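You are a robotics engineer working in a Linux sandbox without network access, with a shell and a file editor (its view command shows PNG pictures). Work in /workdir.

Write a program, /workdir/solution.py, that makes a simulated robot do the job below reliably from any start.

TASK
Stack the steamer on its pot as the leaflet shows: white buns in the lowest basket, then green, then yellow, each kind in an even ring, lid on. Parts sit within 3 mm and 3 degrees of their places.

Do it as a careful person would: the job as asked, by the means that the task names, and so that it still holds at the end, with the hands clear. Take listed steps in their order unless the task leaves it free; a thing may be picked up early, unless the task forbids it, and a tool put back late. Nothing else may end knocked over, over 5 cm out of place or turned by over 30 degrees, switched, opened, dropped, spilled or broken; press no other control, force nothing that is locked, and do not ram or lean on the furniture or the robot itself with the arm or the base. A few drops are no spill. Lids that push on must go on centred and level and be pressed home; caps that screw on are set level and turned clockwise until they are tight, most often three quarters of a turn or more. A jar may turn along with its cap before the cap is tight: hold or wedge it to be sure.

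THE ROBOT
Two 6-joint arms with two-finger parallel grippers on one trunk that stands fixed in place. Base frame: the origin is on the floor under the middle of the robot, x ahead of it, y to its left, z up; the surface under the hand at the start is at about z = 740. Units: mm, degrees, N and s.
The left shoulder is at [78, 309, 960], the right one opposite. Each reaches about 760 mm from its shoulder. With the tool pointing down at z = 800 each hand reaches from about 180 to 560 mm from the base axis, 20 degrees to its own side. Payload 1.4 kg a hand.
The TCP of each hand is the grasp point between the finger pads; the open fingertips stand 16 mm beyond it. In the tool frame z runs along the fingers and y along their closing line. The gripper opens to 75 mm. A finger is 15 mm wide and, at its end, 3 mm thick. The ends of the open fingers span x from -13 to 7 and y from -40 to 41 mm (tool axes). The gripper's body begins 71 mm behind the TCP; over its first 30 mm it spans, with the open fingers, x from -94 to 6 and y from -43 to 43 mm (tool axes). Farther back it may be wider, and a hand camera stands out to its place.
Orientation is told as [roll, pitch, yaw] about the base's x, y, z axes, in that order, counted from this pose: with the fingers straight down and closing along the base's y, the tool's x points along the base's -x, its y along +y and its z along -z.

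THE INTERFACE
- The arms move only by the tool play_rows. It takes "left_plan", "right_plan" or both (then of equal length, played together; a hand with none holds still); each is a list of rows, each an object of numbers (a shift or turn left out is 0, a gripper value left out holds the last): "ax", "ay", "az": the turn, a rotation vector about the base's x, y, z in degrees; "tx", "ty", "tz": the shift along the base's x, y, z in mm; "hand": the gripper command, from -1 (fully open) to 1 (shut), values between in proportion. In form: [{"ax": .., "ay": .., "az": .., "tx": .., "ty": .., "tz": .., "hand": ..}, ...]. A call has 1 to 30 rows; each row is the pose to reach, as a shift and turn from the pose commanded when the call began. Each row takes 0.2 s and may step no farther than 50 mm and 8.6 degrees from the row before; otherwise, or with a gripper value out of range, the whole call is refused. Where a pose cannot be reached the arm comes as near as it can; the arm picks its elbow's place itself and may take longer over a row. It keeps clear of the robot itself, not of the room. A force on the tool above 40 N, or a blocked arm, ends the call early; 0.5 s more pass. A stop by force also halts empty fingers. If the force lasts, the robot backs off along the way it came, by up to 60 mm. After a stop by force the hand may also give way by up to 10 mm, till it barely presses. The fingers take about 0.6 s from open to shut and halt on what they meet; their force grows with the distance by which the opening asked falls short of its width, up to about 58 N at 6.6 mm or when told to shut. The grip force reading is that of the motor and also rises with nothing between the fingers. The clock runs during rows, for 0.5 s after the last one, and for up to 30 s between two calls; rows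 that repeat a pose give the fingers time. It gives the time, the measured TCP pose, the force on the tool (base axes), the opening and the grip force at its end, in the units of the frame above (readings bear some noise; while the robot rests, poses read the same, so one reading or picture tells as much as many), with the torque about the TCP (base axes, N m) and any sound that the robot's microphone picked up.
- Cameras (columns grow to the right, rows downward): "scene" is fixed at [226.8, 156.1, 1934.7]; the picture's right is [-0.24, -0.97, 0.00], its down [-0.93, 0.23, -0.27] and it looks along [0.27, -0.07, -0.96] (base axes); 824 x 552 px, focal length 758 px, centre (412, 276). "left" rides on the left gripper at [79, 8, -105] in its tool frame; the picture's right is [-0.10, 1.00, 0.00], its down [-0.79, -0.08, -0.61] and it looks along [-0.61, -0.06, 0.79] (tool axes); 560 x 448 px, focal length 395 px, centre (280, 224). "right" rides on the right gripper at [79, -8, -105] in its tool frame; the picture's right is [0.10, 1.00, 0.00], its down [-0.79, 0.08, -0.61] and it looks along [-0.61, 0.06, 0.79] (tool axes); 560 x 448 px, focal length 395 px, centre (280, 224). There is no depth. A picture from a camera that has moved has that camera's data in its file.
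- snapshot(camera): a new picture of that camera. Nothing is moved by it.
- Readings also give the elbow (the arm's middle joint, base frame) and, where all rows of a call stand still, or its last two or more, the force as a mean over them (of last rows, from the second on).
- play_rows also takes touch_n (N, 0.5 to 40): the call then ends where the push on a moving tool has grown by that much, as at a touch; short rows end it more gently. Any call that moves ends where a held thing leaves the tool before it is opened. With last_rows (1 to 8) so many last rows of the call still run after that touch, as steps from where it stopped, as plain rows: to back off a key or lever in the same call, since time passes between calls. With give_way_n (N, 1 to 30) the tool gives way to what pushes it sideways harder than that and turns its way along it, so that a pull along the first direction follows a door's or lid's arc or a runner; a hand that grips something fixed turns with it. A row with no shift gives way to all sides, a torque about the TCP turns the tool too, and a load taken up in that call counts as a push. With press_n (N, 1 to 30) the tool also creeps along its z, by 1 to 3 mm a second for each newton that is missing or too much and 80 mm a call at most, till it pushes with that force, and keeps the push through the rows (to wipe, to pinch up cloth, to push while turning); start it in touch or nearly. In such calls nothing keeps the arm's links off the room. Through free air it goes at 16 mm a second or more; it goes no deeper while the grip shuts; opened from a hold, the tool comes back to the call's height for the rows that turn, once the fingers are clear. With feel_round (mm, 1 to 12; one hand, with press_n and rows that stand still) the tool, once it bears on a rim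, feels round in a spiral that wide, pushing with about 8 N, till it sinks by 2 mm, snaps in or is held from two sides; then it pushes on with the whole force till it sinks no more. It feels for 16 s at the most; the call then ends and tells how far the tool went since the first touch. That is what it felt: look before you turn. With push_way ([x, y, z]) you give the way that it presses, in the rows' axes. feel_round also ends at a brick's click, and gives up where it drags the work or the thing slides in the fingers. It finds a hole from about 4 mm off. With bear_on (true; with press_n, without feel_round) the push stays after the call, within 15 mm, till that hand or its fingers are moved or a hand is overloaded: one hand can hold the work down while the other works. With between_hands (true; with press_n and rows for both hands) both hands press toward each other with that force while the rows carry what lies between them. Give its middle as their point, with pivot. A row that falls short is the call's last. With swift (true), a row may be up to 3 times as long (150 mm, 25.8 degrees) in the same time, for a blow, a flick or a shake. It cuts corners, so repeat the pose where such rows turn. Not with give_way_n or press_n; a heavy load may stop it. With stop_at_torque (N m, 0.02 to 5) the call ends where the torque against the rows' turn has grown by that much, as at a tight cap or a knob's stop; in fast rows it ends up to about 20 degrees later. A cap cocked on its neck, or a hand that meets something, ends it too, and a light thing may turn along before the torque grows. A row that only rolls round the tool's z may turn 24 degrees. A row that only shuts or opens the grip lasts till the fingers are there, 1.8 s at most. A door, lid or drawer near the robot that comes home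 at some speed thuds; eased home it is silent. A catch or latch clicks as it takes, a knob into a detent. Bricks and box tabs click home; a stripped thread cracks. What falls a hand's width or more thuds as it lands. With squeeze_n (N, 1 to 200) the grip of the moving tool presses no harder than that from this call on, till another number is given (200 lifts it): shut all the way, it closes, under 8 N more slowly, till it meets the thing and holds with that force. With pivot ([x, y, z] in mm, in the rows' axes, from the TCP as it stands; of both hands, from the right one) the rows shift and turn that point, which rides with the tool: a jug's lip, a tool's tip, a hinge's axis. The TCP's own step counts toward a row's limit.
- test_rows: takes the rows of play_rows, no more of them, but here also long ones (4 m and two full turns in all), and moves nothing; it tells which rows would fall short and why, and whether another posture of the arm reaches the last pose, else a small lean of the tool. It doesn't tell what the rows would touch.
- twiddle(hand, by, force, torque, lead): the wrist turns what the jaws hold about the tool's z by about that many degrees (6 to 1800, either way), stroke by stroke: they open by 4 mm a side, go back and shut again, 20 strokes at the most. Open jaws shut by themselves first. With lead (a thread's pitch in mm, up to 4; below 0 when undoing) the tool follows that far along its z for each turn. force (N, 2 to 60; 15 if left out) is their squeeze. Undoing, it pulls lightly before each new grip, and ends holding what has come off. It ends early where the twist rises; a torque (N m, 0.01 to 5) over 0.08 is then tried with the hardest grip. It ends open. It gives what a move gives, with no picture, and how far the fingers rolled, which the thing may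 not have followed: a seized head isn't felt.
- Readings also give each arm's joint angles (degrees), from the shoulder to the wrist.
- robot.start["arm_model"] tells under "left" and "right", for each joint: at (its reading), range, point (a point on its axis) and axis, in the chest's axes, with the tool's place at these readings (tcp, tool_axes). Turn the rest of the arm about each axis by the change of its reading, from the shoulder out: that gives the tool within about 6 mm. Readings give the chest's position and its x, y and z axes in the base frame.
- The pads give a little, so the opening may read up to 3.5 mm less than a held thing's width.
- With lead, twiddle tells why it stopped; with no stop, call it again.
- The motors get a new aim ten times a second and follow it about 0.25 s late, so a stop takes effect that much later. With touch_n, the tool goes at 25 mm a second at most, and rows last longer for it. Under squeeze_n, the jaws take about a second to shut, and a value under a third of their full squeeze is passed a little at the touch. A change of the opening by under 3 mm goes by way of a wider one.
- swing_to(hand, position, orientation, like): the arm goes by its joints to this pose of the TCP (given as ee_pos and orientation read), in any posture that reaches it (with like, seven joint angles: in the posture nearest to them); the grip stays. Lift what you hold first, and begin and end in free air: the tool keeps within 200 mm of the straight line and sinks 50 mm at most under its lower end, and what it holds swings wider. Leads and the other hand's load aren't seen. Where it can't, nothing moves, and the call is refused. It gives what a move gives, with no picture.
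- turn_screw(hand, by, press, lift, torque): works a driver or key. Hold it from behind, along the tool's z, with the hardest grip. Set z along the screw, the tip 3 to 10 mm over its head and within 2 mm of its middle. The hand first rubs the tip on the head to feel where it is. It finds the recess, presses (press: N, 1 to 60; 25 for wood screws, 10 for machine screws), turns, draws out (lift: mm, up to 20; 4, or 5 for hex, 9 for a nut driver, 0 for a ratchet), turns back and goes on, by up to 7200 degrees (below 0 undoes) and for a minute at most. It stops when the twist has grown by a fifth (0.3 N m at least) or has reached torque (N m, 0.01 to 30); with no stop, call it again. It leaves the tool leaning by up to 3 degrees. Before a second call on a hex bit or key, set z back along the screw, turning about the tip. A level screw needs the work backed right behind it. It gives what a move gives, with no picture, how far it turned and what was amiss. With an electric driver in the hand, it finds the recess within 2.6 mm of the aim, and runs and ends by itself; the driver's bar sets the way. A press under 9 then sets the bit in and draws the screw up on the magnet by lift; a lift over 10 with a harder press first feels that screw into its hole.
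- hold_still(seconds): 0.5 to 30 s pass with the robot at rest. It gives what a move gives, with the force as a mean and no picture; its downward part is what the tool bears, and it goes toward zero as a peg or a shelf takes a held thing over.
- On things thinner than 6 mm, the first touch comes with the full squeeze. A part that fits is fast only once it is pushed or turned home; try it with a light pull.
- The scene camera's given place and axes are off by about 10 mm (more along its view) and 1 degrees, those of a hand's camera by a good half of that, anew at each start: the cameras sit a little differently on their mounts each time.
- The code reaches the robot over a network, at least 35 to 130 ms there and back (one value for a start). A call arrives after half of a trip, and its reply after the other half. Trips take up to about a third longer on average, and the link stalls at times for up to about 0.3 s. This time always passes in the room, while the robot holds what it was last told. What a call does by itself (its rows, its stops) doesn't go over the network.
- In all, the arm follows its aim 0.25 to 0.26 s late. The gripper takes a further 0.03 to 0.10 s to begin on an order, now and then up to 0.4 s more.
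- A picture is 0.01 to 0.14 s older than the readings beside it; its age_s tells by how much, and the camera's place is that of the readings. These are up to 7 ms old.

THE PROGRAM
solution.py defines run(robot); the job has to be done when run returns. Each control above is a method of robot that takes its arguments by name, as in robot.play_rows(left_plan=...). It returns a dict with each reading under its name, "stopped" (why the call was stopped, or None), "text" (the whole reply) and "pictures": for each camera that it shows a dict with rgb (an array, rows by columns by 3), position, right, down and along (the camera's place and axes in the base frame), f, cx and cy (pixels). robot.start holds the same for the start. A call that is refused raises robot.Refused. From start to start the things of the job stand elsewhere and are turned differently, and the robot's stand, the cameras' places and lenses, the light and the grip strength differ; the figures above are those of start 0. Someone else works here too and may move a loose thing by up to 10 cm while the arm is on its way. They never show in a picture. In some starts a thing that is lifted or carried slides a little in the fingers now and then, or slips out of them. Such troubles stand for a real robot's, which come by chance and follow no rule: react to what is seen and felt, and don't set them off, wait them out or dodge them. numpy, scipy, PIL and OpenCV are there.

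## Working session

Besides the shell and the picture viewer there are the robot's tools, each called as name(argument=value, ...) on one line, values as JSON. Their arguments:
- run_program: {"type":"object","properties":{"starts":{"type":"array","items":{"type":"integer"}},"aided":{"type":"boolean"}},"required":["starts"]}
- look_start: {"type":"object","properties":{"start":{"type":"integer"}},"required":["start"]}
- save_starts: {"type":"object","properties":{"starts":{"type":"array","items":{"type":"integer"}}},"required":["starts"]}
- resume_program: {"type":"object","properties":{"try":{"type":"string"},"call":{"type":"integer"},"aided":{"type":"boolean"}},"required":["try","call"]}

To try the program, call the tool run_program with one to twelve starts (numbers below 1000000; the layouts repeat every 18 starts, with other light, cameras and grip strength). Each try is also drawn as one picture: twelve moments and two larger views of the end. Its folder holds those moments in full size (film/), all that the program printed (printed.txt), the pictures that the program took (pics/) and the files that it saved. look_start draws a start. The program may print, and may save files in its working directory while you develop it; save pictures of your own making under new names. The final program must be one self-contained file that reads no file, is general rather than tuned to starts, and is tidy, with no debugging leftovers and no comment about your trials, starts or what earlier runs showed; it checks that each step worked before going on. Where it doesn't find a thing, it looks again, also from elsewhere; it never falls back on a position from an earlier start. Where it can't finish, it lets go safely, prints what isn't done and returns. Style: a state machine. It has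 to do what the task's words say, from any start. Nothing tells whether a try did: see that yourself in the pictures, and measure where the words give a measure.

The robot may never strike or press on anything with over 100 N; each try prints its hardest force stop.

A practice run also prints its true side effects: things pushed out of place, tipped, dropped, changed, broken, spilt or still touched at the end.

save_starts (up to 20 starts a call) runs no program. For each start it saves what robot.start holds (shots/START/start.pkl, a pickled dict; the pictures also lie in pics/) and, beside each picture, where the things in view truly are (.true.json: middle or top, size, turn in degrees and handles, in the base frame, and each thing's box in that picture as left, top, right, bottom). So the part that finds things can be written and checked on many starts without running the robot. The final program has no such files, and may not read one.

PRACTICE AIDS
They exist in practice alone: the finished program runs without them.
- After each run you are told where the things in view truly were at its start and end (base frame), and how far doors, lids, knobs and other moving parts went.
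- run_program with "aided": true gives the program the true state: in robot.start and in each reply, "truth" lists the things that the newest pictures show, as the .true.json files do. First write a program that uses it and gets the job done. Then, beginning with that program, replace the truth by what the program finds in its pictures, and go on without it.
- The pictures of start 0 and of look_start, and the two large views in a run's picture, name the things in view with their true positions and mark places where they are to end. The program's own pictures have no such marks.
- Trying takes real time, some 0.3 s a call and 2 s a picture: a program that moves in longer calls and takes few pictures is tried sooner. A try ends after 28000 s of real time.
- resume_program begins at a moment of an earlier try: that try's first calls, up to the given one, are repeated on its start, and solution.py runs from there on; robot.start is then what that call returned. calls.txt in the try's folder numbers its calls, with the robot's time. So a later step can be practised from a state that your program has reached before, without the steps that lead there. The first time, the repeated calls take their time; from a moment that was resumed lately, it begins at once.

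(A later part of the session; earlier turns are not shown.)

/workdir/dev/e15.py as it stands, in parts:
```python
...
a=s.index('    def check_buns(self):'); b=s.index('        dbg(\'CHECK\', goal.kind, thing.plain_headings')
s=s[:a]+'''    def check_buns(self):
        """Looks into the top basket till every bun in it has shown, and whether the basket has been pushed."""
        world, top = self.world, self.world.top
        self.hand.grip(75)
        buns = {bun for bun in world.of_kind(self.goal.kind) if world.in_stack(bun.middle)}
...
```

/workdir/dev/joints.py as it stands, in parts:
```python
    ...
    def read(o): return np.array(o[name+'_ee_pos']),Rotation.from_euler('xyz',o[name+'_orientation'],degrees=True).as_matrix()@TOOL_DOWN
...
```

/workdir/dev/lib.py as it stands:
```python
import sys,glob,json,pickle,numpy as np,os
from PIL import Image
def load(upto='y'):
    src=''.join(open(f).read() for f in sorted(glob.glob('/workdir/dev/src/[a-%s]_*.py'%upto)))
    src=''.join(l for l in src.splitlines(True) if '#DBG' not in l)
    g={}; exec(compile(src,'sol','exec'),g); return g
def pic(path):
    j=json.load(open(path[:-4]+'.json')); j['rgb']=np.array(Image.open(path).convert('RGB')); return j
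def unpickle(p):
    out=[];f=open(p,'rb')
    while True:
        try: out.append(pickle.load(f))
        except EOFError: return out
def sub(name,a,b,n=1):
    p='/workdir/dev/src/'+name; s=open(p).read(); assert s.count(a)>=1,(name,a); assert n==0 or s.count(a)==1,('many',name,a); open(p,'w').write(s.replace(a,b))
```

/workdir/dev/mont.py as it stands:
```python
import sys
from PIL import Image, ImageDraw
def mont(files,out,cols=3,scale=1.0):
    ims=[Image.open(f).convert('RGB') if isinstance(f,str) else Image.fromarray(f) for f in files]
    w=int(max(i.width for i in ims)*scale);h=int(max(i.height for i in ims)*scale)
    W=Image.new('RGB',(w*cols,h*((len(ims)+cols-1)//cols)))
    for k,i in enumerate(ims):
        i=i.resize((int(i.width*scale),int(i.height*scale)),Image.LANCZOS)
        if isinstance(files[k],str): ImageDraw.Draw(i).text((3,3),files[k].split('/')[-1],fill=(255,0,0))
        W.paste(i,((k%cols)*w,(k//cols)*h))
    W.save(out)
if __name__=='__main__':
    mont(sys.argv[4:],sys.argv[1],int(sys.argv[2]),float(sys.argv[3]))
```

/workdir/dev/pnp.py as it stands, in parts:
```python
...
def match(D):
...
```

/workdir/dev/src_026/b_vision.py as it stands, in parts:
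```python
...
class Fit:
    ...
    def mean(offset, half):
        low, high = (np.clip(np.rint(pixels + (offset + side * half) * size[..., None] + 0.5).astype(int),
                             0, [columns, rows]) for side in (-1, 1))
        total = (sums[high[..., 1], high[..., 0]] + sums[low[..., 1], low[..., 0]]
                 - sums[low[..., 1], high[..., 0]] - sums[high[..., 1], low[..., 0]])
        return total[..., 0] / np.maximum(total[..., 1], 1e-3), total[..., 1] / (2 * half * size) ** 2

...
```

run_program(starts=[214,188,184,187,185,189,190,191,192,193,194,195], aided=true)

```text
start 214: the program ran to its end; ended at 3116 s after 1906 calls; force stops 0; side effects: none; picture: runs/026_start214/film.png
truly, at the start (base frame, mm): steamer pot middle [513.0, 90.0, 777.0], turned -90.0 degrees; bamboo basket middle [384.0, 291.0, 771.0], turned -89.0 degrees; pork bun middle [435.0, -129.0, 758.0], turned -42.0 degrees; pork bun middle [340.0, -361.0, 754.0], turned -142.0 degrees; pork bun middle [506.0, -100.0, 758.0], turned -113.0 degrees; pork bun middle [444.0, -281.0, 758.0], turned -91.0 degrees; pork bun middle [649.0, -90.0, 754.0], turned 169.0 degrees; bamboo basket middle [383.0, 457.0, 771.0], turned -64.0 degrees; spinach bun middle [328.0, 83.0, 754.0], turned -56.0 degrees; spinach bun middle [540.0, -452.0, 754.0], turned 148.0 degrees; spinach bun middle [387.0, -278.0, 758.0], turned 44.0 degrees; spinach bun middle [751.0, -192.0, 754.0], turned -45.0 degrees; spinach bun middle [561.0, -54.0, 758.0], turned -87.0 degrees; bamboo basket middle [550.0, 292.0, 771.0], turned -39.0 degrees; open dumpling middle [651.0, -327.0, 755.0], turned -126.0 degrees; open dumpling middle [545.0, -212.0, 759.0], turned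 -65.0 degrees
truly, at the end (base frame, mm): steamer pot middle [513.0, 90.0, 777.0], turned -90.0 degrees; bamboo basket middle [513.0, 88.0, 835.0], turned -91.0 degrees; pork bun middle [482.0, 111.0, 833.0], turned 80.0 degrees; pork bun middle [551.0, 87.0, 833.0], turned -49.0 degrees; pork bun middle [483.0, 66.0, 833.0], turned -15.0 degrees; pork bun middle [526.0, 124.0, 833.0], turned 32.0 degrees; pork bun middle [524.0, 53.0, 833.0], turned 154.0 degrees; bamboo basket middle [512.0, 88.0, 882.0], turned -86.0 degrees; spinach bun middle [479.0, 112.0, 880.0], turned -38.0 degrees; spinach bun middle [525.0, 51.0, 880.0], turned -67.0 degrees; spinach bun middle [525.0, 123.0, 880.0], turned 148.0 degrees; spinach bun middle [552.0, 87.0, 880.0], turned 133.0 degrees; spinach bun middle [481.0, 62.0, 880.0], turned -154.0 degrees; bamboo basket middle [550.0, 292.0, 771.0], turned -39.0 degrees; open dumpling middle [651.0, -327.0, 755.0], turned -126.0 degrees; open dumpling middle [545.0, -212.0, 759.0], turned -65.0 degrees
Not done: the green buns, the basket for the yellow buns, the yellow buns, the lid. Last trouble: None.

start 188: the program ran to its end; ended at 2383 s after 1618 calls; force stops 0; side effects: none; picture: runs/026_start188/film.png
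truly, at the start (base frame, mm): steamer pot middle [398.0, 232.0, 777.0], turned -89.0 degrees; bamboo basket middle [294.0, 448.0, 771.0], turned -88.0 degrees; pork bun middle [316.0, -188.0, 754.0], turned 127.0 degrees; pork bun middle [473.0, -90.0, 758.0], turned 121.0 degrees; pork bun middle [321.0, 1.0, 758.0], turned -170.0 degrees; pork bun middle [376.0, -151.0, 758.0], turned 149.0 degrees; bamboo basket middle [288.0, 614.0, 771.0], turned -63.0 degrees; spinach bun middle [205.0, 96.0, 754.0], turned -145.0 degrees; spinach bun middle [208.0, 166.0, 754.0], turned 109.0 degrees; spinach bun middle [552.0, 46.0, 754.0], turned 156.0 degrees; spinach bun middle [345.0, -52.0, 758.0], turned 18.0 degrees; spinach bun middle [329.0, 108.0, 758.0], turned 134.0 degrees; bamboo basket middle [460.0, 454.0, 771.0], turned -38.0 degrees; open dumpling middle [246.0, -147.0, 759.0], turned -166.0 degrees; open dumpling middle [230.0, 222.0, 755.0], turned 164.0 degrees; open dumpling middle [556.0, -24.0, 755.0], turned -40.0 degrees
truly, at the end (base frame, mm): steamer pot middle [398.0, 232.0, 777.0], turned -89.0 degrees; bamboo basket middle [397.0, 232.0, 835.0], turned -91.0 degrees; bamboo basket middle [395.0, 232.0, 882.0], turned -89.0 degrees; bamboo basket middle [394.0, 233.0, 929.0], turned -92.0 degrees; bamboo lid middle [394.0, 233.0, 975.0], turned -92.0 degrees; parts tray middle [374.0, 534.0, 746.0], turned -88.0 degrees
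The steamer is stacked and filled.

start 184: the program ran to its end; ended at 2362 s after 1510 calls; force stops 0; side effects: none; picture: runs/026_start184/film.png
truly, at the start (base frame, mm): steamer pot middle [430.0, 29.0, 777.0], turned -90.0 degrees; bamboo basket middle [285.0, 257.0, 771.0], turned -94.0 degrees; pork bun middle [552.0, -141.0, 754.0], turned 143.0 degrees; pork bun middle [375.0, -267.0, 758.0], turned -178.0 degrees; pork bun middle [353.0, -178.0, 758.0], turned 94.0 degrees; pork bun middle [481.0, -350.0, 758.0], turned 172.0 degrees; pork bun middle [292.0, -145.0, 758.0], turned 91.0 degrees; bamboo basket middle [298.0, 422.0, 771.0], turned -69.0 degrees; spinach bun middle [681.0, -190.0, 754.0], turned 163.0 degrees; spinach bun middle [282.0, -240.0, 758.0], turned 102.0 degrees; spinach bun middle [420.0, -207.0, 758.0], turned -30.0 degrees; spinach bun middle [422.0, -514.0, 754.0], turned 80.0 degrees; spinach bun middle [499.0, -277.0, 758.0], turned 73.0 degrees; bamboo basket middle [450.0, 244.0, 771.0], turned -44.0 degrees; open dumpling middle [207.0, -3.0, 755.0], turned 1.0 degrees; open dumpling middle [251.0, -350.0, 759.0], turned 103.0 degrees
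truly, at the end (base frame, mm): steamer pot middle [430.0, 28.0, 777.0], turned -90.0 degrees; bamboo basket middle [429.0, 28.0, 835.0], turned -88.0 degrees; bamboo basket middle [429.0, 28.0, 882.0], turned -94.0 degrees; bamboo basket middle [428.0, 28.0, 929.0], turned -90.0 degrees; bamboo lid middle [427.0, 28.0, 975.0], turned 90.0 degrees; parts tray middle [374.0, 333.0, 746.0], turned -94.0 degrees; parts tray middle [373.0, -221.0, 746.0], turned -90.0 degrees
The steamer is stacked and filled.

start 187: the program ran to its end; ended at 2865 s after 1799 calls; force stops 0; side effects: none; picture: runs/026_start187/film.png
truly, at the start (base frame, mm): steamer pot middle [553.0, 183.0, 777.0], turned -88.0 degrees; bamboo basket middle [457.0, 385.0, 771.0], turned -90.0 degrees; pork bun middle [390.0, 191.0, 754.0], turned -165.0 degrees; pork bun middle [581.0, -263.0, 754.0], turned -159.0 degrees; pork bun middle [569.0, -155.0, 758.0], turned -161.0 degrees; pork bun middle [488.0, -118.0, 758.0], turned -89.0 degrees; pork bun middle [640.0, 36.0, 758.0], turned -81.0 degrees; bamboo basket middle [457.0, 551.0, 771.0], turned -65.0 degrees; spinach bun middle [410.0, -98.0, 758.0], turned 133.0 degrees; spinach bun middle [376.0, -251.0, 754.0], turned -143.0 degrees; spinach bun middle [455.0, -283.0, 754.0], turned 147.0 degrees; spinach bun middle [701.0, -150.0, 754.0], turned 177.0 degrees; spinach bun middle [638.0, -149.0, 758.0], turned -147.0 degrees; bamboo basket middle [623.0, 385.0, 771.0], turned -40.0 degrees; open dumpling middle [653.0, -24.0, 759.0], turned -121.0 degrees; open dumpling middle [344.0, -57.0, 755.0], turned 164.0 degrees
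truly, at the end (base frame, mm): steamer pot middle [553.0, 183.0, 777.0], turned -88.0 degrees; bamboo basket middle [554.0, 184.0, 835.0], turned -88.0 degrees; pork bun middle [522.0, 207.0, 833.0], turned -111.0 degrees; pork bun middle [591.0, 184.0, 833.0], turned -153.0 degrees; pork bun middle [564.0, 220.0, 833.0], turned -68.0 degrees; pork bun middle [523.0, 160.0, 833.0], turned -5.0 degrees; pork bun middle [567.0, 147.0, 833.0], turned -126.0 degrees; bamboo basket middle [554.0, 185.0, 882.0], turned -90.0 degrees; spinach bun middle [521.0, 210.0, 880.0], turned -157.0 degrees; spinach bun middle [521.0, 159.0, 880.0], turned -114.0 degrees; spinach bun middle [563.0, 223.0, 880.0], turned -88.0 degrees; spinach bun middle [590.0, 189.0, 880.0], turned -78.0 degrees; spinach bun middle [565.0, 151.0, 880.0], turned -143.0 degrees; bamboo basket middle [623.0, 385.0, 771.0], turned -40.0 degrees; open dumpling middle [653.0, -24.0, 759.0], turned -121.0 degrees; open dumpling middle [344.0, -57.0, 755.0], turned 164.0 degrees
Not done: the green buns, the basket for the yellow buns, the yellow buns, the lid. Last trouble: the hand does not get to the part.

start 185: the program ran to its end; ended at 2167 s after 1336 calls; force stops 0; side effects: none; picture: runs/026_start185/film.png
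truly, at the start (base frame, mm): steamer pot middle [483.0, 32.0, 777.0], turned -91.0 degrees; bamboo basket middle [406.0, 223.0, 771.0], turned -85.0 degrees; pork bun middle [328.0, -53.0, 754.0], turned -73.0 degrees; pork bun middle [583.0, -248.0, 758.0], turned 61.0 degrees; pork bun middle [332.0, -407.0, 754.0], turned 124.0 degrees; pork bun middle [594.0, -165.0, 758.0], turned -30.0 degrees; pork bun middle [440.0, -332.0, 758.0], turned 32.0 degrees; bamboo basket middle [392.0, 388.0, 771.0], turned -60.0 degrees; spinach bun middle [498.0, -390.0, 754.0], turned 98.0 degrees; spinach bun middle [297.0, -295.0, 754.0], turned 178.0 degrees; spinach bun middle [325.0, 20.0, 754.0], turned -90.0 degrees; spinach bun middle [603.0, -334.0, 758.0], turned 108.0 degrees; spinach bun middle [360.0, -311.0, 758.0], turned 174.0 degrees; bamboo basket middle [571.0, 237.0, 771.0], turned -35.0 degrees; open dumpling middle [412.0, -410.0, 755.0], turned -64.0 degrees; open dumpling middle [383.0, -259.0, 759.0], turned 146.0 degrees
truly, at the end (base frame, mm): steamer pot middle [483.0, 32.0, 777.0], turned -91.0 degrees; bamboo basket middle [483.0, 31.0, 882.0], turned -91.0 degrees; bamboo basket middle [483.0, 32.0, 835.0], turned -94.0 degrees; bamboo basket middle [482.0, 31.0, 929.0], turned -89.0 degrees; bamboo lid middle [481.0, 31.0, 975.0], turned -91.0 degrees; parts tray middle [481.0, 312.0, 746.0], turned -85.0 degrees; parts tray middle [473.0, -221.0, 746.0], turned -90.0 degrees
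The steamer is stacked and filled.

start 189: the program ran to its end; ended at 2022 s after 1366 calls; force stops 0; side effects: none; picture: runs/026_start189/film.png
truly, at the start (base frame, mm): steamer pot middle [463.0, 140.0, 777.0], turned -90.0 degrees; bamboo basket middle [336.0, 353.0, 771.0], turned -91.0 degrees; pork bun middle [301.0, 72.0, 754.0], turned -71.0 degrees; pork bun middle [316.0, -131.0, 758.0], turned -116.0 degrees; pork bun middle [292.0, 131.0, 754.0], turned 21.0 degrees; pork bun middle [434.0, -310.0, 754.0], turned 126.0 degrees; pork bun middle [321.0, -9.0, 758.0], turned -166.0 degrees; bamboo basket middle [321.0, 510.0, 771.0], turned -1.0 degrees; spinach bun middle [254.0, -3.0, 754.0], turned -13.0 degrees; spinach bun middle [376.0, -39.0, 758.0], turned -180.0 degrees; spinach bun middle [283.0, 209.0, 754.0], turned -68.0 degrees; spinach bun middle [650.0, -171.0, 754.0], turned -55.0 degrees; spinach bun middle [251.0, -227.0, 754.0], turned 48.0 degrees; bamboo basket middle [502.0, 350.0, 771.0], turned -41.0 degrees; open dumpling middle [554.0, -242.0, 759.0], turned -64.0 degrees; open dumpling middle [469.0, -167.0, 759.0], turned 86.0 degrees
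truly, at the end (base frame, mm): steamer pot middle [463.0, 140.0, 777.0], turned -90.0 degrees; bamboo basket middle [463.0, 141.0, 835.0], turned -90.0 degrees; bamboo basket middle [463.0, 142.0, 882.0], turned -90.0 degrees; bamboo basket middle [462.0, 141.0, 929.0], turned -91.0 degrees; bamboo lid middle [463.0, 140.0, 975.0], turned 89.0 degrees; parts tray middle [420.0, 435.0, 746.0], turned -91.0 degrees; parts tray middle [423.0, -121.0, 746.0], turned -90.0 degrees
The steamer is stacked and filled.

start 190: the program ran to its end; ended at 1495 s after 975 calls; force stops 0; side effects: none; picture: runs/026_start190/film.png
truly, at the start (base frame, mm): steamer pot middle [513.0, 190.0, 777.0], turned -90.0 degrees; bamboo basket middle [391.0, 408.0, 771.0], turned -93.0 degrees; pork bun middle [557.0, -21.0, 758.0], turned 100.0 degrees; pork bun middle [385.0, -106.0, 758.0], turned 120.0 degrees; pork bun middle [324.0, 154.0, 754.0], turned -97.0 degrees; pork bun middle [504.0, -78.0, 758.0], turned -79.0 degrees; pork bun middle [656.0, 66.0, 754.0], turned 174.0 degrees; bamboo basket middle [401.0, 574.0, 771.0], turned -68.0 degrees; spinach bun middle [343.0, -29.0, 758.0], turned -156.0 degrees; spinach bun middle [443.0, -238.0, 754.0], turned 67.0 degrees; spinach bun middle [305.0, 44.0, 754.0], turned -142.0 degrees; spinach bun middle [660.0, -59.0, 754.0], turned -97.0 degrees; spinach bun middle [442.0, 13.0, 758.0], turned -31.0 degrees; bamboo basket middle [557.0, 399.0, 771.0], turned -43.0 degrees; open dumpling middle [359.0, -258.0, 755.0], turned -136.0 degrees; open dumpling middle [335.0, 251.0, 755.0], turned 142.0 degrees
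truly, at the end (base frame, mm): steamer pot middle [513.0, 190.0, 777.0], turned -90.0 degrees; bamboo basket middle [513.0, 190.0, 835.0], turned -90.0 degrees; bamboo basket middle [513.0, 190.0, 882.0], turned -91.0 degrees; bamboo basket middle [512.0, 190.0, 929.0], turned -91.0 degrees; bamboo lid middle [513.0, 189.0, 975.0], turned -90.0 degrees; parts tray middle [479.0, 486.0, 746.0], turned -93.0 degrees
The steamer is stacked and filled.

start 191: the program ran to its end; ended at 2025 s after 1337 calls; force stops 0; side effects: none; picture: runs/026_start191/film.png
truly, at the start (base frame, mm): steamer pot middle [463.0, 190.0, 777.0], turned -90.0 degrees; bamboo basket middle [357.0, 385.0, 771.0], turned -90.0 degrees; pork bun middle [427.0, -151.0, 758.0], turned -14.0 degrees; pork bun middle [308.0, 133.0, 754.0], turned 104.0 degrees; pork bun middle [464.0, -262.0, 754.0], turned 2.0 degrees; pork bun middle [596.0, -7.0, 754.0], turned -20.0 degrees; pork bun middle [487.0, -38.0, 758.0], turned -2.0 degrees; bamboo basket middle [357.0, 551.0, 771.0], turned -65.0 degrees; spinach bun middle [286.0, 223.0, 754.0], turned -112.0 degrees; spinach bun middle [507.0, -92.0, 758.0], turned 88.0 degrees; spinach bun middle [365.0, -100.0, 758.0], turned -8.0 degrees; spinach bun middle [484.0, -179.0, 758.0], turned -111.0 degrees; spinach bun middle [546.0, 56.0, 758.0], turned -33.0 degrees; bamboo basket middle [523.0, 385.0, 771.0], turned -40.0 degrees; open dumpling middle [596.0, -178.0, 755.0], turned -107.0 degrees; open dumpling middle [454.0, 13.0, 759.0], turned 2.0 degrees
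truly, at the end (base frame, mm): steamer pot middle [463.0, 190.0, 777.0], turned -90.0 degrees; bamboo basket middle [462.0, 191.0, 835.0], turned -91.0 degrees; bamboo basket middle [461.0, 191.0, 882.0], turned -93.0 degrees; bamboo basket middle [460.0, 191.0, 929.0], turned -90.0 degrees; bamboo lid middle [458.0, 191.0, 975.0], turned -90.0 degrees; parts tray middle [440.0, 468.0, 746.0], turned -90.0 degrees
The steamer is stacked and filled.

start 192: the program ran to its end; ended at 2178 s after 1378 calls; force stops 0; side effects: none; picture: runs/026_start192/film.png
truly, at the start (base frame, mm): steamer pot middle [513.0, 90.0, 777.0], turned -90.0 degrees; bamboo basket middle [406.0, 294.0, 771.0], turned -87.0 degrees; pork bun middle [380.0, -275.0, 758.0], turned -78.0 degrees; pork bun middle [454.0, -359.0, 754.0], turned -21.0 degrees; pork bun middle [354.0, 30.0, 754.0], turned 155.0 degrees; pork bun middle [282.0, -105.0, 754.0], turned -115.0 degrees; pork bun middle [598.0, -104.0, 758.0], turned 84.0 degrees; bamboo basket middle [398.0, 459.0, 771.0], turned -62.0 degrees; spinach bun middle [422.0, -101.0, 758.0], turned 76.0 degrees; spinach bun middle [539.0, -286.0, 758.0], turned -73.0 degrees; spinach bun middle [282.0, 123.0, 754.0], turned -153.0 degrees; spinach bun middle [553.0, -41.0, 758.0], turned -5.0 degrees; spinach bun middle [488.0, -76.0, 758.0], turned 179.0 degrees; bamboo basket middle [571.0, 301.0, 771.0], turned -37.0 degrees; open dumpling middle [296.0, 31.0, 755.0], turned -123.0 degrees; open dumpling middle [465.0, -271.0, 759.0], turned 59.0 degrees
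truly, at the end (base frame, mm): steamer pot middle [513.0, 90.0, 777.0], turned -90.0 degrees; bamboo basket middle [512.0, 91.0, 835.0], turned -92.0 degrees; bamboo basket middle [514.0, 90.0, 882.0], turned -93.0 degrees; bamboo basket middle [514.0, 90.0, 929.0], turned -88.0 degrees; bamboo lid middle [514.0, 88.0, 975.0], turned -90.0 degrees; parts tray middle [485.0, 380.0, 746.0], turned -87.0 degrees; parts tray middle [473.0, -171.0, 746.0], turned -90.0 degrees
The steamer is stacked and filled.

start 193: the program ran to its end; ended at 2618 s after 1812 calls; force stops 0; side effects: none; picture: runs/026_start193/film.png
truly, at the start (base frame, mm): steamer pot middle [463.0, 240.0, 777.0], turned -90.0 degrees; bamboo basket middle [341.0, 457.0, 771.0], turned -95.0 degrees; pork bun middle [326.0, -29.0, 758.0], turned -49.0 degrees; pork bun middle [321.0, -212.0, 754.0], turned -62.0 degrees; pork bun middle [469.0, 14.0, 758.0], turned -3.0 degrees; pork bun middle [551.0, -68.0, 758.0], turned 151.0 degrees; pork bun middle [287.0, 262.0, 754.0], turned 102.0 degrees; bamboo basket middle [357.0, 623.0, 771.0], turned -70.0 degrees; spinach bun middle [449.0, -142.0, 758.0], turned 165.0 degrees; spinach bun middle [379.0, -86.0, 758.0], turned 168.0 degrees; spinach bun middle [331.0, 70.0, 758.0], turned 12.0 degrees; spinach bun middle [469.0, -36.0, 758.0], turned -172.0 degrees; spinach bun middle [509.0, -239.0, 754.0], turned 163.0 degrees; bamboo basket middle [506.0, 442.0, 771.0], turned -45.0 degrees; open dumpling middle [287.0, 179.0, 755.0], turned -55.0 degrees; open dumpling middle [435.0, 79.0, 759.0], turned -34.0 degrees
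truly, at the end (base frame, mm): steamer pot middle [463.0, 240.0, 777.0], turned -90.0 degrees; bamboo basket middle [462.0, 240.0, 835.0], turned -91.0 degrees; pork bun middle [473.0, 204.0, 833.0], turned -69.0 degrees; pork bun middle [430.0, 218.0, 833.0], turned 43.0 degrees; pork bun middle [474.0, 276.0, 833.0], turned -142.0 degrees; pork bun middle [499.0, 240.0, 833.0], turned -156.0 degrees; bamboo basket middle [461.0, 240.0, 882.0], turned -92.0 degrees; spinach bun middle [428.0, 265.0, 880.0], turned 94.0 degrees; spinach bun middle [470.0, 206.0, 880.0], turned -180.0 degrees; spinach bun middle [496.0, 243.0, 880.0], turned 100.0 degrees; spinach bun middle [427.0, 219.0, 880.0], turned -135.0 degrees; spinach bun middle [471.0, 279.0, 880.0], turned -26.0 degrees; open dumpling middle [287.0, 179.0, 755.0], turned -55.0 degrees; open dumpling middle [435.0, 79.0, 759.0], turned -34.0 degrees; open dumpling middle [550.0, 15.0, 759.0], turned -48.0 degrees; open dumpling middle [601.0, -171.0, 755.0], turned -19.0 degrees
Not done: the green buns, the basket for the yellow buns, the yellow buns, the lid. Last trouble: None.

start 194: the program ran to its end; ended at 2849 s after 1834 calls; force stops 0; side effects: none; picture: runs/026_start194/film.png
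truly, at the start (base frame, mm): steamer pot middle [487.0, 82.0, 777.0], turned -89.0 degrees; bamboo basket middle [350.0, 288.0, 771.0], turned -91.0 degrees; pork bun middle [321.0, 148.0, 754.0], turned 113.0 degrees; pork bun middle [500.0, -350.0, 754.0], turned 71.0 degrees; pork bun middle [375.0, -356.0, 754.0], turned 178.0 degrees; pork bun middle [522.0, -253.0, 758.0], turned 90.0 degrees; pork bun middle [282.0, 65.0, 754.0], turned 98.0 degrees; bamboo basket middle [353.0, 454.0, 771.0], turned -66.0 degrees; spinach bun middle [293.0, -283.0, 758.0], turned 30.0 degrees; spinach bun middle [547.0, -161.0, 758.0], turned -116.0 degrees; spinach bun middle [463.0, -106.0, 758.0], turned 10.0 degrees; spinach bun middle [592.0, -80.0, 754.0], turned -128.0 degrees; spinach bun middle [254.0, -184.0, 754.0], turned 100.0 degrees; bamboo basket middle [516.0, 285.0, 771.0], turned -41.0 degrees; open dumpling middle [251.0, -49.0, 755.0], turned 67.0 degrees; open dumpling middle [253.0, 12.0, 755.0], turned 169.0 degrees
truly, at the end (base frame, mm): steamer pot middle [486.0, 82.0, 777.0], turned -88.0 degrees; bamboo basket middle [486.0, 81.0, 835.0], turned -91.0 degrees; pork bun middle [456.0, 56.0, 833.0], turned 141.0 degrees; pork bun middle [525.0, 80.0, 833.0], turned -130.0 degrees; pork bun middle [499.0, 43.0, 833.0], turned -112.0 degrees; pork bun middle [497.0, 116.0, 833.0], turned -136.0 degrees; bamboo basket middle [485.0, 81.0, 882.0], turned -88.0 degrees; spinach bun middle [521.0, 81.0, 880.0], turned 160.0 degrees; spinach bun middle [494.0, 118.0, 880.0], turned -36.0 degrees; spinach bun middle [452.0, 56.0, 880.0], turned 66.0 degrees; spinach bun middle [496.0, 45.0, 880.0], turned -171.0 degrees; spinach bun middle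 [448.0, 111.0, 880.0], turned -53.0 degrees; bamboo basket middle [516.0, 285.0, 771.0], turned -41.0 degrees; open dumpling middle [253.0, 12.0, 755.0], turned 169.0 degrees; open dumpling middle [427.0, -273.0, 759.0], turned 98.0 degrees; open dumpling middle [600.0, -220.0, 755.0], turned -54.0 degrees
Not done: the green buns, the basket for the yellow buns, the yellow buns, the lid. Last trouble: a bun was not where it had been seen.

start 195: the program ran to its end; ended at 2905 s after 1772 calls; force stops 0; side effects: none; picture: runs/026_start195/film.png
truly, at the start (base frame, mm): steamer pot middle [513.0, 190.0, 777.0], turned -90.0 degrees; bamboo basket middle [395.0, 402.0, 771.0], turned -89.0 degrees; pork bun middle [589.0, -64.0, 758.0], turned -44.0 degrees; pork bun middle [601.0, -158.0, 758.0], turned 102.0 degrees; pork bun middle [332.0, 140.0, 754.0], turned -43.0 degrees; pork bun middle [517.0, -116.0, 758.0], turned -54.0 degrees; pork bun middle [588.0, 55.0, 758.0], turned 16.0 degrees; bamboo basket middle [392.0, 568.0, 771.0], turned -64.0 degrees; spinach bun middle [528.0, -254.0, 754.0], turned -179.0 degrees; spinach bun middle [419.0, -65.0, 758.0], turned -144.0 degrees; spinach bun middle [663.0, -132.0, 754.0], turned 101.0 degrees; spinach bun middle [282.0, 9.0, 754.0], turned 51.0 degrees; spinach bun middle [297.0, -139.0, 754.0], turned 81.0 degrees; bamboo basket middle [561.0, 405.0, 771.0], turned -39.0 degrees; open dumpling middle [410.0, 11.0, 759.0], turned 65.0 degrees; open dumpling middle [342.0, 211.0, 755.0], turned -68.0 degrees
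truly, at the end (base frame, mm): steamer pot middle [513.0, 190.0, 777.0], turned -90.0 degrees; bamboo basket middle [512.0, 189.0, 835.0], turned -90.0 degrees; bamboo basket middle [512.0, 188.0, 882.0], turned -89.0 degrees; bamboo basket middle [513.0, 188.0, 929.0], turned -91.0 degrees; bamboo lid middle [515.0, 188.0, 975.0], turned -90.0 degrees; parts tray middle [476.0, 487.0, 746.0], turned -89.0 degrees
Not done: the yellow buns, the lid. Last trouble: the next part is not found or cannot be gripped.
```

```bash
cd /workdir; python3 dev/bias.py $(cd runs; ls -d 026_*); python3 - <<'EOF'
import pickle,numpy as np
np.set_printoptions(precision=1,suppress=True,linewidth=200)
R=pickle.load(open('/tmp/bias.pkl','rb'))
bad=[r for r in R if np.hypot(r[3],r[4])>1.3]; print(len(R),len(bad))
for r in bad[:25]: print(r[0][-3:],r[1],r[2],np.array(r[3:]))
EOF
for d in runs/026_*; do echo ${d: -3} pinch $(grep -c PINCH $d/debug.txt) fake $(grep -c FAKE $d/debug.txt) none $(grep -c "found None" $d/debug.txt) pot $(grep -c "  pot " $d/debug.txt) chosen $(grep -c CHOSEN $d/debug.txt) $(grep TROUBLE $d/debug.txt | grep -v "was not where" | sed 's/.*TROUBLE//' | cut -c1-40 | sort | uniq -c | tr '\n' ';'); done | tr -s ' ' | cut -c1-250
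```

```text
0 132 found [-0.11 -0.01] [0.31 0.39] expected [-0.13  0.1 ] [0.71 0.67] yaw 0.01 0.85 true [0.46 0.07] [0.68 0.69]
1 115 found [-0.15 -0.25] [0.31 0.49] expected [-0.24 -0.21] [1.06 1.07] yaw -0.42 0.73 true [0.46 0.02] [0.94 1.13]
2 67 found [-0.36 -0.51] [0.33 0.42] expected [-0.58 -0.36] [0.98 1.07] yaw -0.17 0.33 true [ 0.69 -0.06] [0.81 1.06]
3 2 found [-0.85 -0.45] [0.35 0.45] expected [-2.25 -1.  ] [0.15 0.4 ] yaw -0.1 0.2 true [1.5 1.5] [0.5 0.5]
316 13
184 548 1 [-0.3 -1.5  1.2 -4.2 -0.6  1.   2. ]
184 1020 1 [ 0.1 -1.3  0.2 -0.8 -1.   1.   2. ]
184 1042 1 [ 0.2 -1.4  0.1 -1.2 -0.9  1.   2. ]
184 1065 1 [ 0.2 -1.3  0.2 -1.4 -1.   1.   2. ]
184 1085 1 [ 0.2 -1.3  0.2 -1.4 -1.   1.   2. ]
184 1145 1 [ 0.3 -1.3  0.2 -1.2 -1.   1.   2. ]
184 1168 1 [ 0.3 -1.3  0.3 -1.3 -0.9  1.   2. ]
184 1200 2 [ 0.2 -1.4  0.2 -1.7  0.   0.   1. ]
184 1229 2 [ 0.2 -1.3  0.2 -1.4  0.   0.   1. ]
184 1252 2 [ 0.1 -1.5  0.2 -1.3  0.   0.   1. ]
184 1334 2 [ 0.1 -1.5  0.5 -1.2 -0.1  0.   1. ]
184 1379 2 [ 0.2 -1.4  0.1 -1.5  0.   0.   1. ]
195 1029 2 [-0.6 -1.2 -0.7 -1.7 -0.2  1.   1. ]
184 pinch 5 fake 4 none 12 pot 54 chosen 55 1 the hand does not get to the part ;
185 pinch 4 fake 4 none 0 pot 39 chosen 47 2 the part does not sit true on the stack; 1 the part is not in the hand ;
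187 pinch 2 fake 3 none 59 pot 72 chosen 76 1 the hand does not get to the part ;
188 pinch 6 fake 4 none 26 pot 65 chosen 58 3 the part does not sit true on the stack;
189 pinch 9 fake 4 none 8 pot 52 chosen 47 1 the hand does not get to the part ; 1 the part does not sit true on the stack;
190 pinch 4 fake 4 none 0 pot 33 chosen 32 1 a bun does not show in the basket ; 1 the hand does not get to the part ;
191 pinch 4 fake 4 none 35 pot 58 chosen 51 1 a bun does not show in the basket ; 1 the basket does not show under the hand; 2 the part does not sit true on the stack;
192 pinch 5 fake 4 none 21 pot 50 chosen 52 1 the basket does not show under the hand; 2 the part does not sit true on the stack;
193 pinch 2 fake 3 none 64 pot 78 chosen 76
194 pinch 2 fake 3 none 65 pot 73 chosen 76
195 pinch 5 fake 4 none 9 pot 38 chosen 38 5 the next part is not found or cannot be; 1 the part does not sit true on the stack;
214 pinch 2 fake 3 none 63 pot 72 chosen 76
```

```bash
cd /workdir; cat > dev/pinch.py <<'EOF'
import sys; sys.path.insert(0,'/workdir/dev')
from lib import *
import re
np.set_printoptions(precision=1,suppress=True,linewidth=200)
A=[]
for run in sys.argv[1:]:
    F='/workdir/runs/'+run; C=unpickle(F+'/calls.pkl'); L=open(F+'/debug.txt').read().splitlines()
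    def tr(i,step=-1):
        for j in range(i,i+8*step,step):
            T=[t for t in C[j][2].get('truth') or [] if t['name']=='bamboo basket' and t['centre'][2]>830]
            if T: t=max(T,key=lambda t:t['centre'][2]); return np.r_[t['centre'],t['yaw']]
    for n,l in enumerate(L):
        m=re.match(r'\[(\d+) .*PINCH \[(.*?)\] (\(.*?\)) \[(.*?)\]',l)
        if not m: continue
        p=[x for x in L[n:n+30] if '  pinched' in x][:1]; d=[x for x in L[n:n+40] if '  drawn' in x][:1]
        if not p or not d: continue
        i,j=int(p[0][1:].split()[0]),int(d[0][1:].split()[0]); a=tr(i-1); s=np.array(m[2].split(),float)[:2]
        A.append(np.r_[(tr(j+2)-a)[:2]-s,(tr(j+2)-a)[3]])
        if len(A)%4==0: print(run[-3:],i,int(a[2]),s,m[3],'shut',tr(i)-a,'drawn',tr(j)-a,'left',tr(j+2)-a,'tcp',p[0].rsplit('[',1)[1],d[0].rsplit('[',1)[1],j-i)
A=np.array(A); print(len(A),A.mean(0),A.std(0))
EOF
python3 dev/pinch.py $(cd runs; ls -d 026_*) | tr -s ' ' | sed 's/\. / /g; s/\.\]/]/g' | tail -36
```

```text
184 1010 882 [1.2 1.2] (-54 20 -0) shut [0 0 0 0] drawn [1 0 0 0] left [1 0 0 0] tcp 0.1 0.7 0.3] 0.7 0.7 -0 ] 5
185 816 882 [ 1.1 -2.3] (12 20 0) shut [0 0 0 0] drawn [1 0 0 0] left [1 0 0 0] tcp -0.6 0.4 1 ] 0.4 -1.6 -0 ] 5
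188 375 835 [-1.2 3.2] (18 20 0) shut [ 0 0 0 -1] drawn [-1 1 1 -1] left [-1 1 0 -1] tcp 0.3 -0 -0.8] -0.4 2.9 0.2] 5
188 1183 929 [ 3.4 -0.2] (-72 25 0) shut [1 0 0 1] drawn [3 0 1 0] left [2 0 0 0] tcp 0.1 -0.4 -0.1] 2.3 0.2 0.1] 5
189 575 882 [-0.3 -1.7] (-12 20 0) shut [-1 1 0 0] drawn [-1 1 0 0] left [-1 0 0 0] tcp -0.4 0.3 -2.5] -0.7 -1.5 0.2] 2
189 1059 929 [ 0.4 -2.2] (6 20 0) shut [ 0 0 0 -1] drawn [ 0 0 0 -1] left [ 0 0 0 -1] tcp 0.8 -0.3 0.4] 0.7 -1.8 -0 ] 2
190 538 882 [ 1.6 -1.8] (18 20 0) shut [-2 0 0 -1] drawn [ 1 0 0 -1] left [ 1 0 0 -1] tcp -0.5 0.1 -1.7] 1.9 -1.7 -0.3] 4
191 457 882 [-2.1 -1 ] (-60 20 0) shut [0 0 1 0] drawn [-1 -1 1 -1] left [-1 -1 0 -1] tcp -0.2 -0.2 -1.1] -2.1 -1.6 -0.2] 5
192 594 882 [-1.8 1.5] (24 25 0) shut [-1 -1 0 -2] drawn [-2 0 0 -2] left [-2 0 0 -2] tcp -0.4 -0.4 -1.8] -1.6 1.5 0.1] 4
194 263 835 [ 1.1 -3.2] (18 20 0) shut [-1 0 0 -1] drawn [ 0 -1 0 -1] left [ 0 -1 0 -1] tcp -0.1 -0.6 -2.9] 0.5 -2.6 -0 ] 5
195 797 882 [ 1.8 -0.2] (-84 20 0) shut [0 0 0 0] drawn [0 0 0 0] left [0 0 0 0] tcp 0.5 -0.2 -0.8] 0.8 0.1 0 ] 5
214 346 882 [-0.1 -2.6] (-6 20 0) shut [1 0 0 0] drawn [ 1 -2 0 0] left [ 1 -2 0 0] tcp 0.6 -0.3 1.8] -0 -2.8 -0.1] 5
48 [-0.2 0.1 -0.1] [1.1 1.6 1.1]
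```

```bash
cd /workdir; cat dev/sh.py | head -30; for s in 214 193 191; do grep -B2 "  pot " runs/026_start$s/debug.txt | grep -E " look |  pot " | sed 's/jump.*//; s/expected.*found//; s/yaw.*//' | paste - - | tr -s ' ' | cut -c1-150 | head -9; echo; done; grep -n "def fit_shape" -A32 dev/src/*.py | cut -d- -f3- | head -50
```

```text
"""sh.py cols scale run:call ... [raw]"""
import sys; sys.path.insert(0,'/workdir/dev')
from show import *
ims=[]; pre='015'
for a in sys.argv[3:]:
    if a=='raw': continue
    if ':' not in a: pre=a; continue
    s,c=a.split(':')
    for x in c.split(','):
        im=draw('/workdir/runs/%s_start%s'%(pre,s),int(x),'raw' not in sys.argv); cv2.putText(im,s,(500,20),0,0.7,(255,0,0),2); ims.append(im)
mont(ims,'/tmp/m.png',int(sys.argv[1]),float(sys.argv[2]))
[62 99 12] look left [475. 123. 959.] (59 -15 -12) 	[62 99 12] pot basket 0 [0.4 0.8 0.1] 
[99 173 16] look left [453. 95. 959.] (-99 -8 11) 	[99 173 16] pot basket 0 [ 0.3 0.8 -0.2] 
[153 267 20] look left [474. 123. 958.] (60 -15 -11) 	[153 267 20] pot basket 0 [ 0.5 0.8 -0. ] 
[182 316 22] look left [474. 122. 959.] (60 -15 -11) 	[182 316 22] pot basket 0 [ 0.5 0.8 -0.1] 
[223 392 25] look left [468. 119. 961.] (70 -15 -12) 	[223 392 25] pot basket 0 [0.4 0.6 0. ] 
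[265 464 29] look left [475. 123. 959.] (60 -15 -12) 	[265 464 29] pot basket 0 [0.4 1. 0. ] 
[284 495 30] look left [469. 124. 959.] (70 -15 -12) 	[284 495 30] pot basket 0 [0.8 0.4 0.3] 
[314 544 33] look left [475. 124. 992.] (60 -15 -12) 	[314 544 33] pot basket 1 [-0. -0.2 0.3] 
[338 587 35] look left [475. 124. 990.] (60 -15 -12) 	[338 587 35] pot basket 1 [-0.1 -0.3 0.2] 

[152 238 29] look left [405. 276. 952.] (70 -15 -12) 	[152 238 29] pot basket 0 [0.6 0.4 0. ] 
[174 280 31] look left [421. 229. 955.] (-49 -8 12) 	[174 280 31] pot basket 0 [ 0.4 0.6 -0.1] 
[196 313 33] look left [412. 282. 952.] (60 -14 -12) 	[196 313 33] pot basket 0 [0.6 0.8 0. ] 
[215 345 34] look left [406. 277. 949.] (70 -15 -12) 	[215 345 34] pot basket 0 [ 0.5 0.5 -0. ] 
[234 376 36] look left [413. 232. 956.] (-80 -8 12) 	[234 376 36] pot basket 0 [ 0.3 0.6 -0.3] 
[254 408 38] look left [404. 277. 952.] (69 -14 -12) 	[254 408 38] pot basket 0 [ 0.5 0.4 -0.3] 
[272 434 38] look left [409. 281. 948.] (60 -15 -11) 	[272 434 39] pot basket 0 [ 0.7 0.5 -0.2] 
[295 467 40] look left [405. 278. 952.] (70 -15 -12) 	[295 467 40] pot basket 0 [ 0.6 0.4 -0.3] 
[320 500 42] look left [419. 228. 955.] (-50 -8 12) 	[320 500 42] pot basket 0 [ 0.6 0.3 -0.3] 

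[59 87 11] look left [414. 221. 956.] (59 -15 -12) 	[59 87 11] pot basket 0 [-0.1 0.7 0.1] 
[82 130 14] look left [415. 178. 955.] (-60 -9 12) 	[82 130 14] pot basket 0 [-0.2 0.8 -0. ] 
[104 167 16] look left [415. 220. 953.] (60 -15 -12) 	[104 167 16] pot basket 0 [-0.2 0.5 -0.1] 
[127 207 17] look left [412. 218. 953.] (70 -15 -12) 	[127 207 17] pot basket 0 [-0.2 0.3 -0.2] 
[147 240 18] look left [412. 181. 959.] (-70 -8 12) 	[147 240 18] pot basket 0 [-0.2 0.5 -0.3] 
[175 281 20] look left [414. 221. 955.] (59 -15 -12) 	[175 281 20] pot basket 0 [-0.1 0.6 -0. ] 
[193 311 21] look left [406. 190. 955.] (-100 -8 12) 	[193 311 21] pot basket 0 None 
[215 344 23] look left [413. 178. 955.] (-59 -8 12) 	[215 344 23] pot basket 0 None 
[237 375 25] look left [414. 221. 952.] (60 -15 -12) 	[237 375 25] pot basket 0 None 

dev/src/c_parts.py:5:def fit_shape(view, shape, start, spread, reaches, polarity=1):
    """Fits numbers that give edge pixels and their normals; returns them with the share of edges found."""
    values, nudges = np.array(start, float), np.eye(len(start)) * 1e-2
    prior = 1 / np.square(spread)
    for reach in reaches:
        pixels, normals = shape(values)
        jacobian = np.stack([((shape(values + nudge)[0] - pixels) * normals).sum(1) for nudge in nudges], 1) / 1e-2
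        offsets, quality = colour_edge(view, pixels, normals, reach, polarity)
        step = np.zeros(len(values))
        for scale in np.geomspace(max(reach / 2, 1.0), max(reach / 5, 0.6), 4):
            weight = quality / (1 + ((offsets - jacobian @ step) / scale) ** 2) ** 2 / (2 * scale ** 2)
            step = np.linalg.solve(jacobian.T @ (jacobian * weight[:, None]) + np.diag(prior),
                                   jacobian.T @ (weight * offsets) - prior * (values - start))
        values = values + step
    return values, float(np.mean(quality * (abs(offsets - jacobian @ step) < 1.3)))


def along(corners, counts):
    """Points spread over the sides of an open polygon, with each side's direction."""
    shares = [np.arange(1, count + 1)[:, None] / (count + 1) for count in counts]
    sides = np.diff(corners, axis=0)
    points = np.vstack([corner + share * side for corner, share, side in zip(corners, shares, sides)])
    return points, np.repeat(unit(sides), counts, axis=0)


def finger_edges(width):
    halves = [along(FINGER_EDGE * [1, side, 1] + [0, side * width / 2, 0], (10, 8, 2, 4, 8)) for side in (1, -1)]
    return np.vstack([halves[0][0], halves[1][0]]), np.vstack([halves[0][1], -halves[1][1]])


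def fit_mount(view, width):
    """A camera's true place and axes on its hand, from a view posed in the tool's frame."""
    points, directions = finger_edges(width)
```

```bash
cd /workdir; cat dev/show.py | head -30; grep -nE "TROUBLE|CHOSEN|STATE (search|examine|inspect)|CHECK yellow|PINCH|SOUND|moved" runs/026_start195/debug.txt | awk -F'[][ ]' '$2>=1000' | cut -d: -f2- | cut -c1-190 | head -48
```

```text
"""python3 dev/show.py run cols scale call call ... : pictures with the believed things drawn"""
import sys; sys.path.insert(0,'/workdir/dev')
from lib import *
from mont import mont
import cv2
G=load(); globals().update({k:v for k,v in G.items() if k[0]!='_'})
def files(folder):
    calls=unpickle(folder+'/calls.pkl')
    fs=sorted((f for f in glob.glob(folder+'/pics/*.png') if not os.path.basename(f).startswith('000')),key=lambda f:int(os.path.basename(f).split('_')[0]))
    return dict(zip([i for i,c in enumerate(calls) if c[0]=='snapshot'],fs))
def getview(folder,call,mask=True):
    F=files(folder); V={v['call']:v for v in unpickle(folder+'/views.pkl')}[call]
    v=View(pic(F[call]),V['grey']); v.position,v.axes=V['position'],V['axes']
    if mask: v.hide(*[V['pose'][0]+h@V['pose'][1].T for h in hand_hulls(V['width'])])
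    return v,V
def dots(im,px,col,r=1):
    for p in px:
        if abs(p).max()<5000: cv2.circle(im,(int(p[0]*16),int(p[1]*16)),r*16,col,-1,cv2.LINE_AA,4)
def draw(folder,call,marks=True):
    v,V=getview(folder,call); im=v.rgb.astype(np.uint8).copy()
    T=list(V['things'])
    if V['hold']: T.append((V['hold']['kind'],V['pose'][0]+V['pose'][1]@V['hold']['middle'],0,V['pose'][1]@V['hold']['axes'][:,2],False))
    for k,m,y,a,st in T if marks else []:
        f=Fit(m,a)
        if (m-v.position)@v.axes[:,2]<20: continue
        if k in OUTLINES: dots(im,v.project(bun_contour(v,k,f,24)[0]),(255,0,0))
        else:
            for r in RIMS.get(k,(70,)):
                P=circle(v,f,r)[0]; dots(im,v.project(P[(P-v.position)@v.axes[:,2]>5]),(0,0,255))
    cv2.putText(im,str(call),(5,20),0,0.7,(255,0,0),2)
[1029 1580 99] STATE examine
[1033 1589 100] TROUBLE a bun was not where it had been seen 
[1034 1591 100] STATE examine
[1037 1598 100] TROUBLE a bun was not where it had been seen 
[1038 1599 100] CHOSEN left yellow [500.9   6.3 756.9] tool (-30 20 0) in tool [ 1.3  0.  12.2] goal [478.  187.5 924.6] None
[1058 1629 101] CHECK yellow [[1.3, 0.5, 0.3]]
[1058 1629 101] CHOSEN left yellow [ 339.9 -282.6  752.7] tool (-60 51 0) in tool [4.1 0.  8.7] goal [513.  222.  924.6] None
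[1083 1670 103] CHECK yellow [[1.2, -0.0, 0.2], [-0.2, 1.3, 0.3]]
[1083 1670 103] CHOSEN left yellow [408.1   9.4 756.9] tool (-36 45 -0) in tool [ 4.2 -0.   9.1] goal [512.3 152.5 924.7] None
[1108 1710 104] CHECK yellow [[-0.2, 0.5, 0.1], [-0.3, 1.6, 0.1], [1.4, 0.4, 0.1]]
[1108 1710 104] CHOSEN left yellow [342.7 210.  752.1] tool (60 35 -0) in tool [ 3.3 -0.  10.6] goal [547.4 186.8 924.9] None
[1136 1749 105] CHECK yellow [[-0.2, 0.7, 0.1], [1.5, 0.6, 0.2], [-0.4, 1.7, 0.2], [0.9, 1.2, 0.1]]
[1136 1749 105] PINCH [ 2.6 -0.3  0. ] (-60 25 0) [-60.7 -28.8  -7.9]
[1155 1781 106] CHECK yellow [[0.7, 0.8, 0.7], [1.2, 0.5, 0.4], [-0.8, 0.4, 1.4], [-0.2, 1.5, 0.5]]
[1155 1781 106] CHOSEN left lid [561.7 568.5 768.1] tool (90 0 -25) in tool [-2.   9.1 26.5] goal [515.1 187.5 971.5] -0.6591372833076584
[1208 1849 108] TROUBLE the part does not sit true on the stack 
[1209 1851 112] TROUBLE the next part is not found or cannot be gripped 
[1210 1855 112] STATE search
[1364 2131 126] TROUBLE the next part is not found or cannot be gripped 
[1365 2133 126] STATE search
[1498 2380 138] TROUBLE the next part is not found or cannot be gripped 
[1499 2382 138] STATE search
[1628 2633 151] TROUBLE the next part is not found or cannot be gripped 
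[1629 2635 151] STATE search
[1770 2898 163] TROUBLE the next part is not found or cannot be gripped 
```

```bash
cd /workdir; awk -F'[][ ]' '$2>=1155 && $2<=1216' runs/026_start195/debug.txt | grep -vE " slide | low " | cut -c1-200 | head -70
```

```text
[1155 1781 106]  look left [ 469.  209. 1019.] (80 -15 -12) jump [ 1.3 -0.1  0.6] [-0.1 -0.3  0. ] byyyy
[1155 1781 106]    truth ('b', [512.0, 188.0, 956.0, -91.0], [2.4, -1.3, -1.5], 0.3) ('y', [549.0, 190.0, 926.0, -128.0], [1.2, -2.5, -0.8]) ('y', [513.0, 154.0, 926.0, 26.0], [0.5, -1.3, -0.1])
[1155 1781 106]   pot basket 2 expected [ 2.6 -0.3 -0.7] found [ 0.6  1.  -0.7] yaw -0.7 True
[1155 1781 106] CHECK yellow [[0.7, 0.8, 0.7], [1.2, 0.5, 0.4], [-0.8, 0.4, 1.4], [-0.2, 1.5, 0.5]]
[1155 1781 106] STATE choose
[1155 1781 106] CHOSEN left lid [561.7 568.5 768.1] tool (90 0 -25) in tool [-2.   9.1 26.5] goal [515.1 187.5 971.5] -0.6591372833076584
[1155 1781 106] STATE approach
[1158 1790 106]  look left [557. 568. 839.] (90 -0 -24) jump [-1.1  1.5 -0.2] [0.1 0.1 0.1] l
[1158 1790 106] STATE take
[1161 1794 106]   before grip [560.2 566.5 797. ] (90 0 -25) w 30.3 0.1 F [0.1, 1.0, 0.3] lag [-1.  -1.7 -2.7] [0.8 0.4 1.2]
[1162 1796 106]   gripped [559.8 565.9 795.2] (90 0 -25) w 7.6 44.4 F [2.5, 1.9, -0.1] lag [-0.7 -1.1 -0.9] ('held', [562.5, 568.1, 768.1])
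[1164 1797 106]   hold lid [-2.1  9.2 25.7] fit [-2.1  9.  25.3] tilt [ 0.2  0.2 -0.1] 0.9 0.66
[1164 1797 106]   hold yaw -0.1
[1164 1797 106] STATE sight_stack
[1164 1797 106]   set-down yaw -0.6596824052473945 clear 17.1 tool (90 -0 -25)
[1164 1797 106]   peep [-113.  -41.    0.] 0.5416666666666666
[1166 1804 107]   hold lid [-2.1  9.  25.3] fit [-2.   8.8 25.4] tilt [-0.   0.3 -0.1] 0.88 0.65
[1166 1804 107]   hold yaw 0.0
[1166 1804 107]  look left [ 401.  146. 1020.] (89 -0 -24) jump [0.6 0.4 0.6] [-0.  -0.1  0.1] b
[1166 1804 107]    truth ('b', [512.0, 188.0, 956.0, -91.0], [2.2, -1.3, -1.5], 0.3)
[1166 1804 107] STATE carry
[1166 1804 107]   set-down yaw -0.6673995006723589 clear 17.0 tool (89 -0 -25)
[1168 1806 107]   hold lid [-2.   8.8 25.4] fit [-2.   8.8 25.4] tilt [-0.1  0.2 -0.1] 0.89 0.65
[1168 1806 107]   hold yaw -0.0
[1168 1806 108]  look left [ 512.  185. 1023.] (89 0 -24) jump [0. 0. 0.] [0. 0. 0.] 
[1168 1806 108] STATE seat
[1172 1811 108]   above seat [ 513.2  183.  1015.5] (90 6 -26) w 7.5 43.9 F [2.3, -0.2, 0.6] lag [ 0.5 -1.7  6.7] ('held', [516.6, 187.7, 989.2])
[1176 1815 108]   pressed [ 514.8  184.4 1003.8] (89 -1 -26) w 7.5 42.9 F [4.6, -2.4, 6.7] lag [ 0.3  0.2 -7.7] [ 2.4 -1.   5.6] ('held', [518.0, 186.2, 977.1])
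[1178 1816 108]   hold lid [-2.   8.8 25.4] fit [-2.   6.6 26.5] tilt [-0.1  5.8 -2.3] 0.92 0.66
[1178 1816 108]   hold yaw 0.2
[1182 1820 108]   above seat [ 513.2  183.2 1014.2] (89 6 -20) w 7.5 43.7 F [-1.0, 0.8, -1.0] lag [ 1.4 -0.6  3.8] ('held', [516.0, 187.9, 987.3])
[1187 1826 108]   pressed [ 512.4  183.2 1003.9] (89 -0 -19) w 7.4 43.2 F [-4.1, 1.3, 3.3] lag [  2.9  -3.1 -10. ] [-0.5 -2.3  5.2] ('held', [514.9, 185.0, 976.7])
[1189 1827 108]   hold lid [-2.   6.6 26.5] fit [-2.3  5.1 27. ] tilt [ 0.6  3.9 -1.1] 0.9 0.66
[1189 1827 108]   hold yaw 0.3
[1193 1832 108]   above seat [ 514.   184.  1014.2] (89 6 -16) w 7.4 43.0 F [0.8, -0.5, 0.2] lag [ 0.5 -1.   5. ] ('held', [516.4, 188.9, 987.2])
[1197 1837 108]   pressed [ 511.2  180.2 1000.4] (89 -1 -14) w 7.4 43.4 F [1.1, -0.3, 0.8] lag [ 3.9 -3.9  0.4] [-2.1 -5.2  1.4] ('held', [512.8, 181.9, 972.9])
[1202 1843 108]   seated [ 513.1  184.4 1000.3] (89 -1 -14) w 7.4 43.0 F [0.0, 0.3, 0.6] lag [6.9 3.4 3.2] [-0.4 -1.3 -0.7] ('held', [514.7, 186.3, 972.8])
[1202 1843 108] STATE release
[1203 1844 108]   released [ 514.7  184.8 1001.1] (89 -1 -14) w 30.2 0.0 F [-9.4, 2.5, -4.4] lag [5.2 3.  2.3] ('held', [516.6, 186.8, 973.7])
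[1205 1846 108] STATE check_seat
[1208 1849 108]  look left [ 468.  210. 1029.] (80 -15 -12) jump [0.2 0.  0.2] [ 0.  -0.1 -0. ] l
[1208 1849 108]   pot lid 3 expected [-0.   2.  -0.7] found [-1.5  2.  -0.6] yaw -0.7 False
[1208 1849 108] CHECK lid 1 [ 0.  -1.9  1.2] pot [-1.4  2.   0.1] True [0. 0. 1.]
[1208 1849 108] TROUBLE the part does not sit true on the stack 
[1208 1849 108] STATE recover
[1209 1851 108] STATE choose
[1209 1851 112] TROUBLE the next part is not found or cannot be gripped 
[1209 1851 112] STATE recover
[1210 1855 112] STATE choose
[1210 1855 112] STATE search
[1213 1858 112]  look left [ 490.  203. 1053.] (100 -15 -12) jump [0.4 0.8 0.1] [ 0.2 -0.1  0.1] l
[1216 1864 113]  look left [412. 185. 991.] (10 5 -0) jump [0. 0. 0.] [0. 0. 0.] 
```

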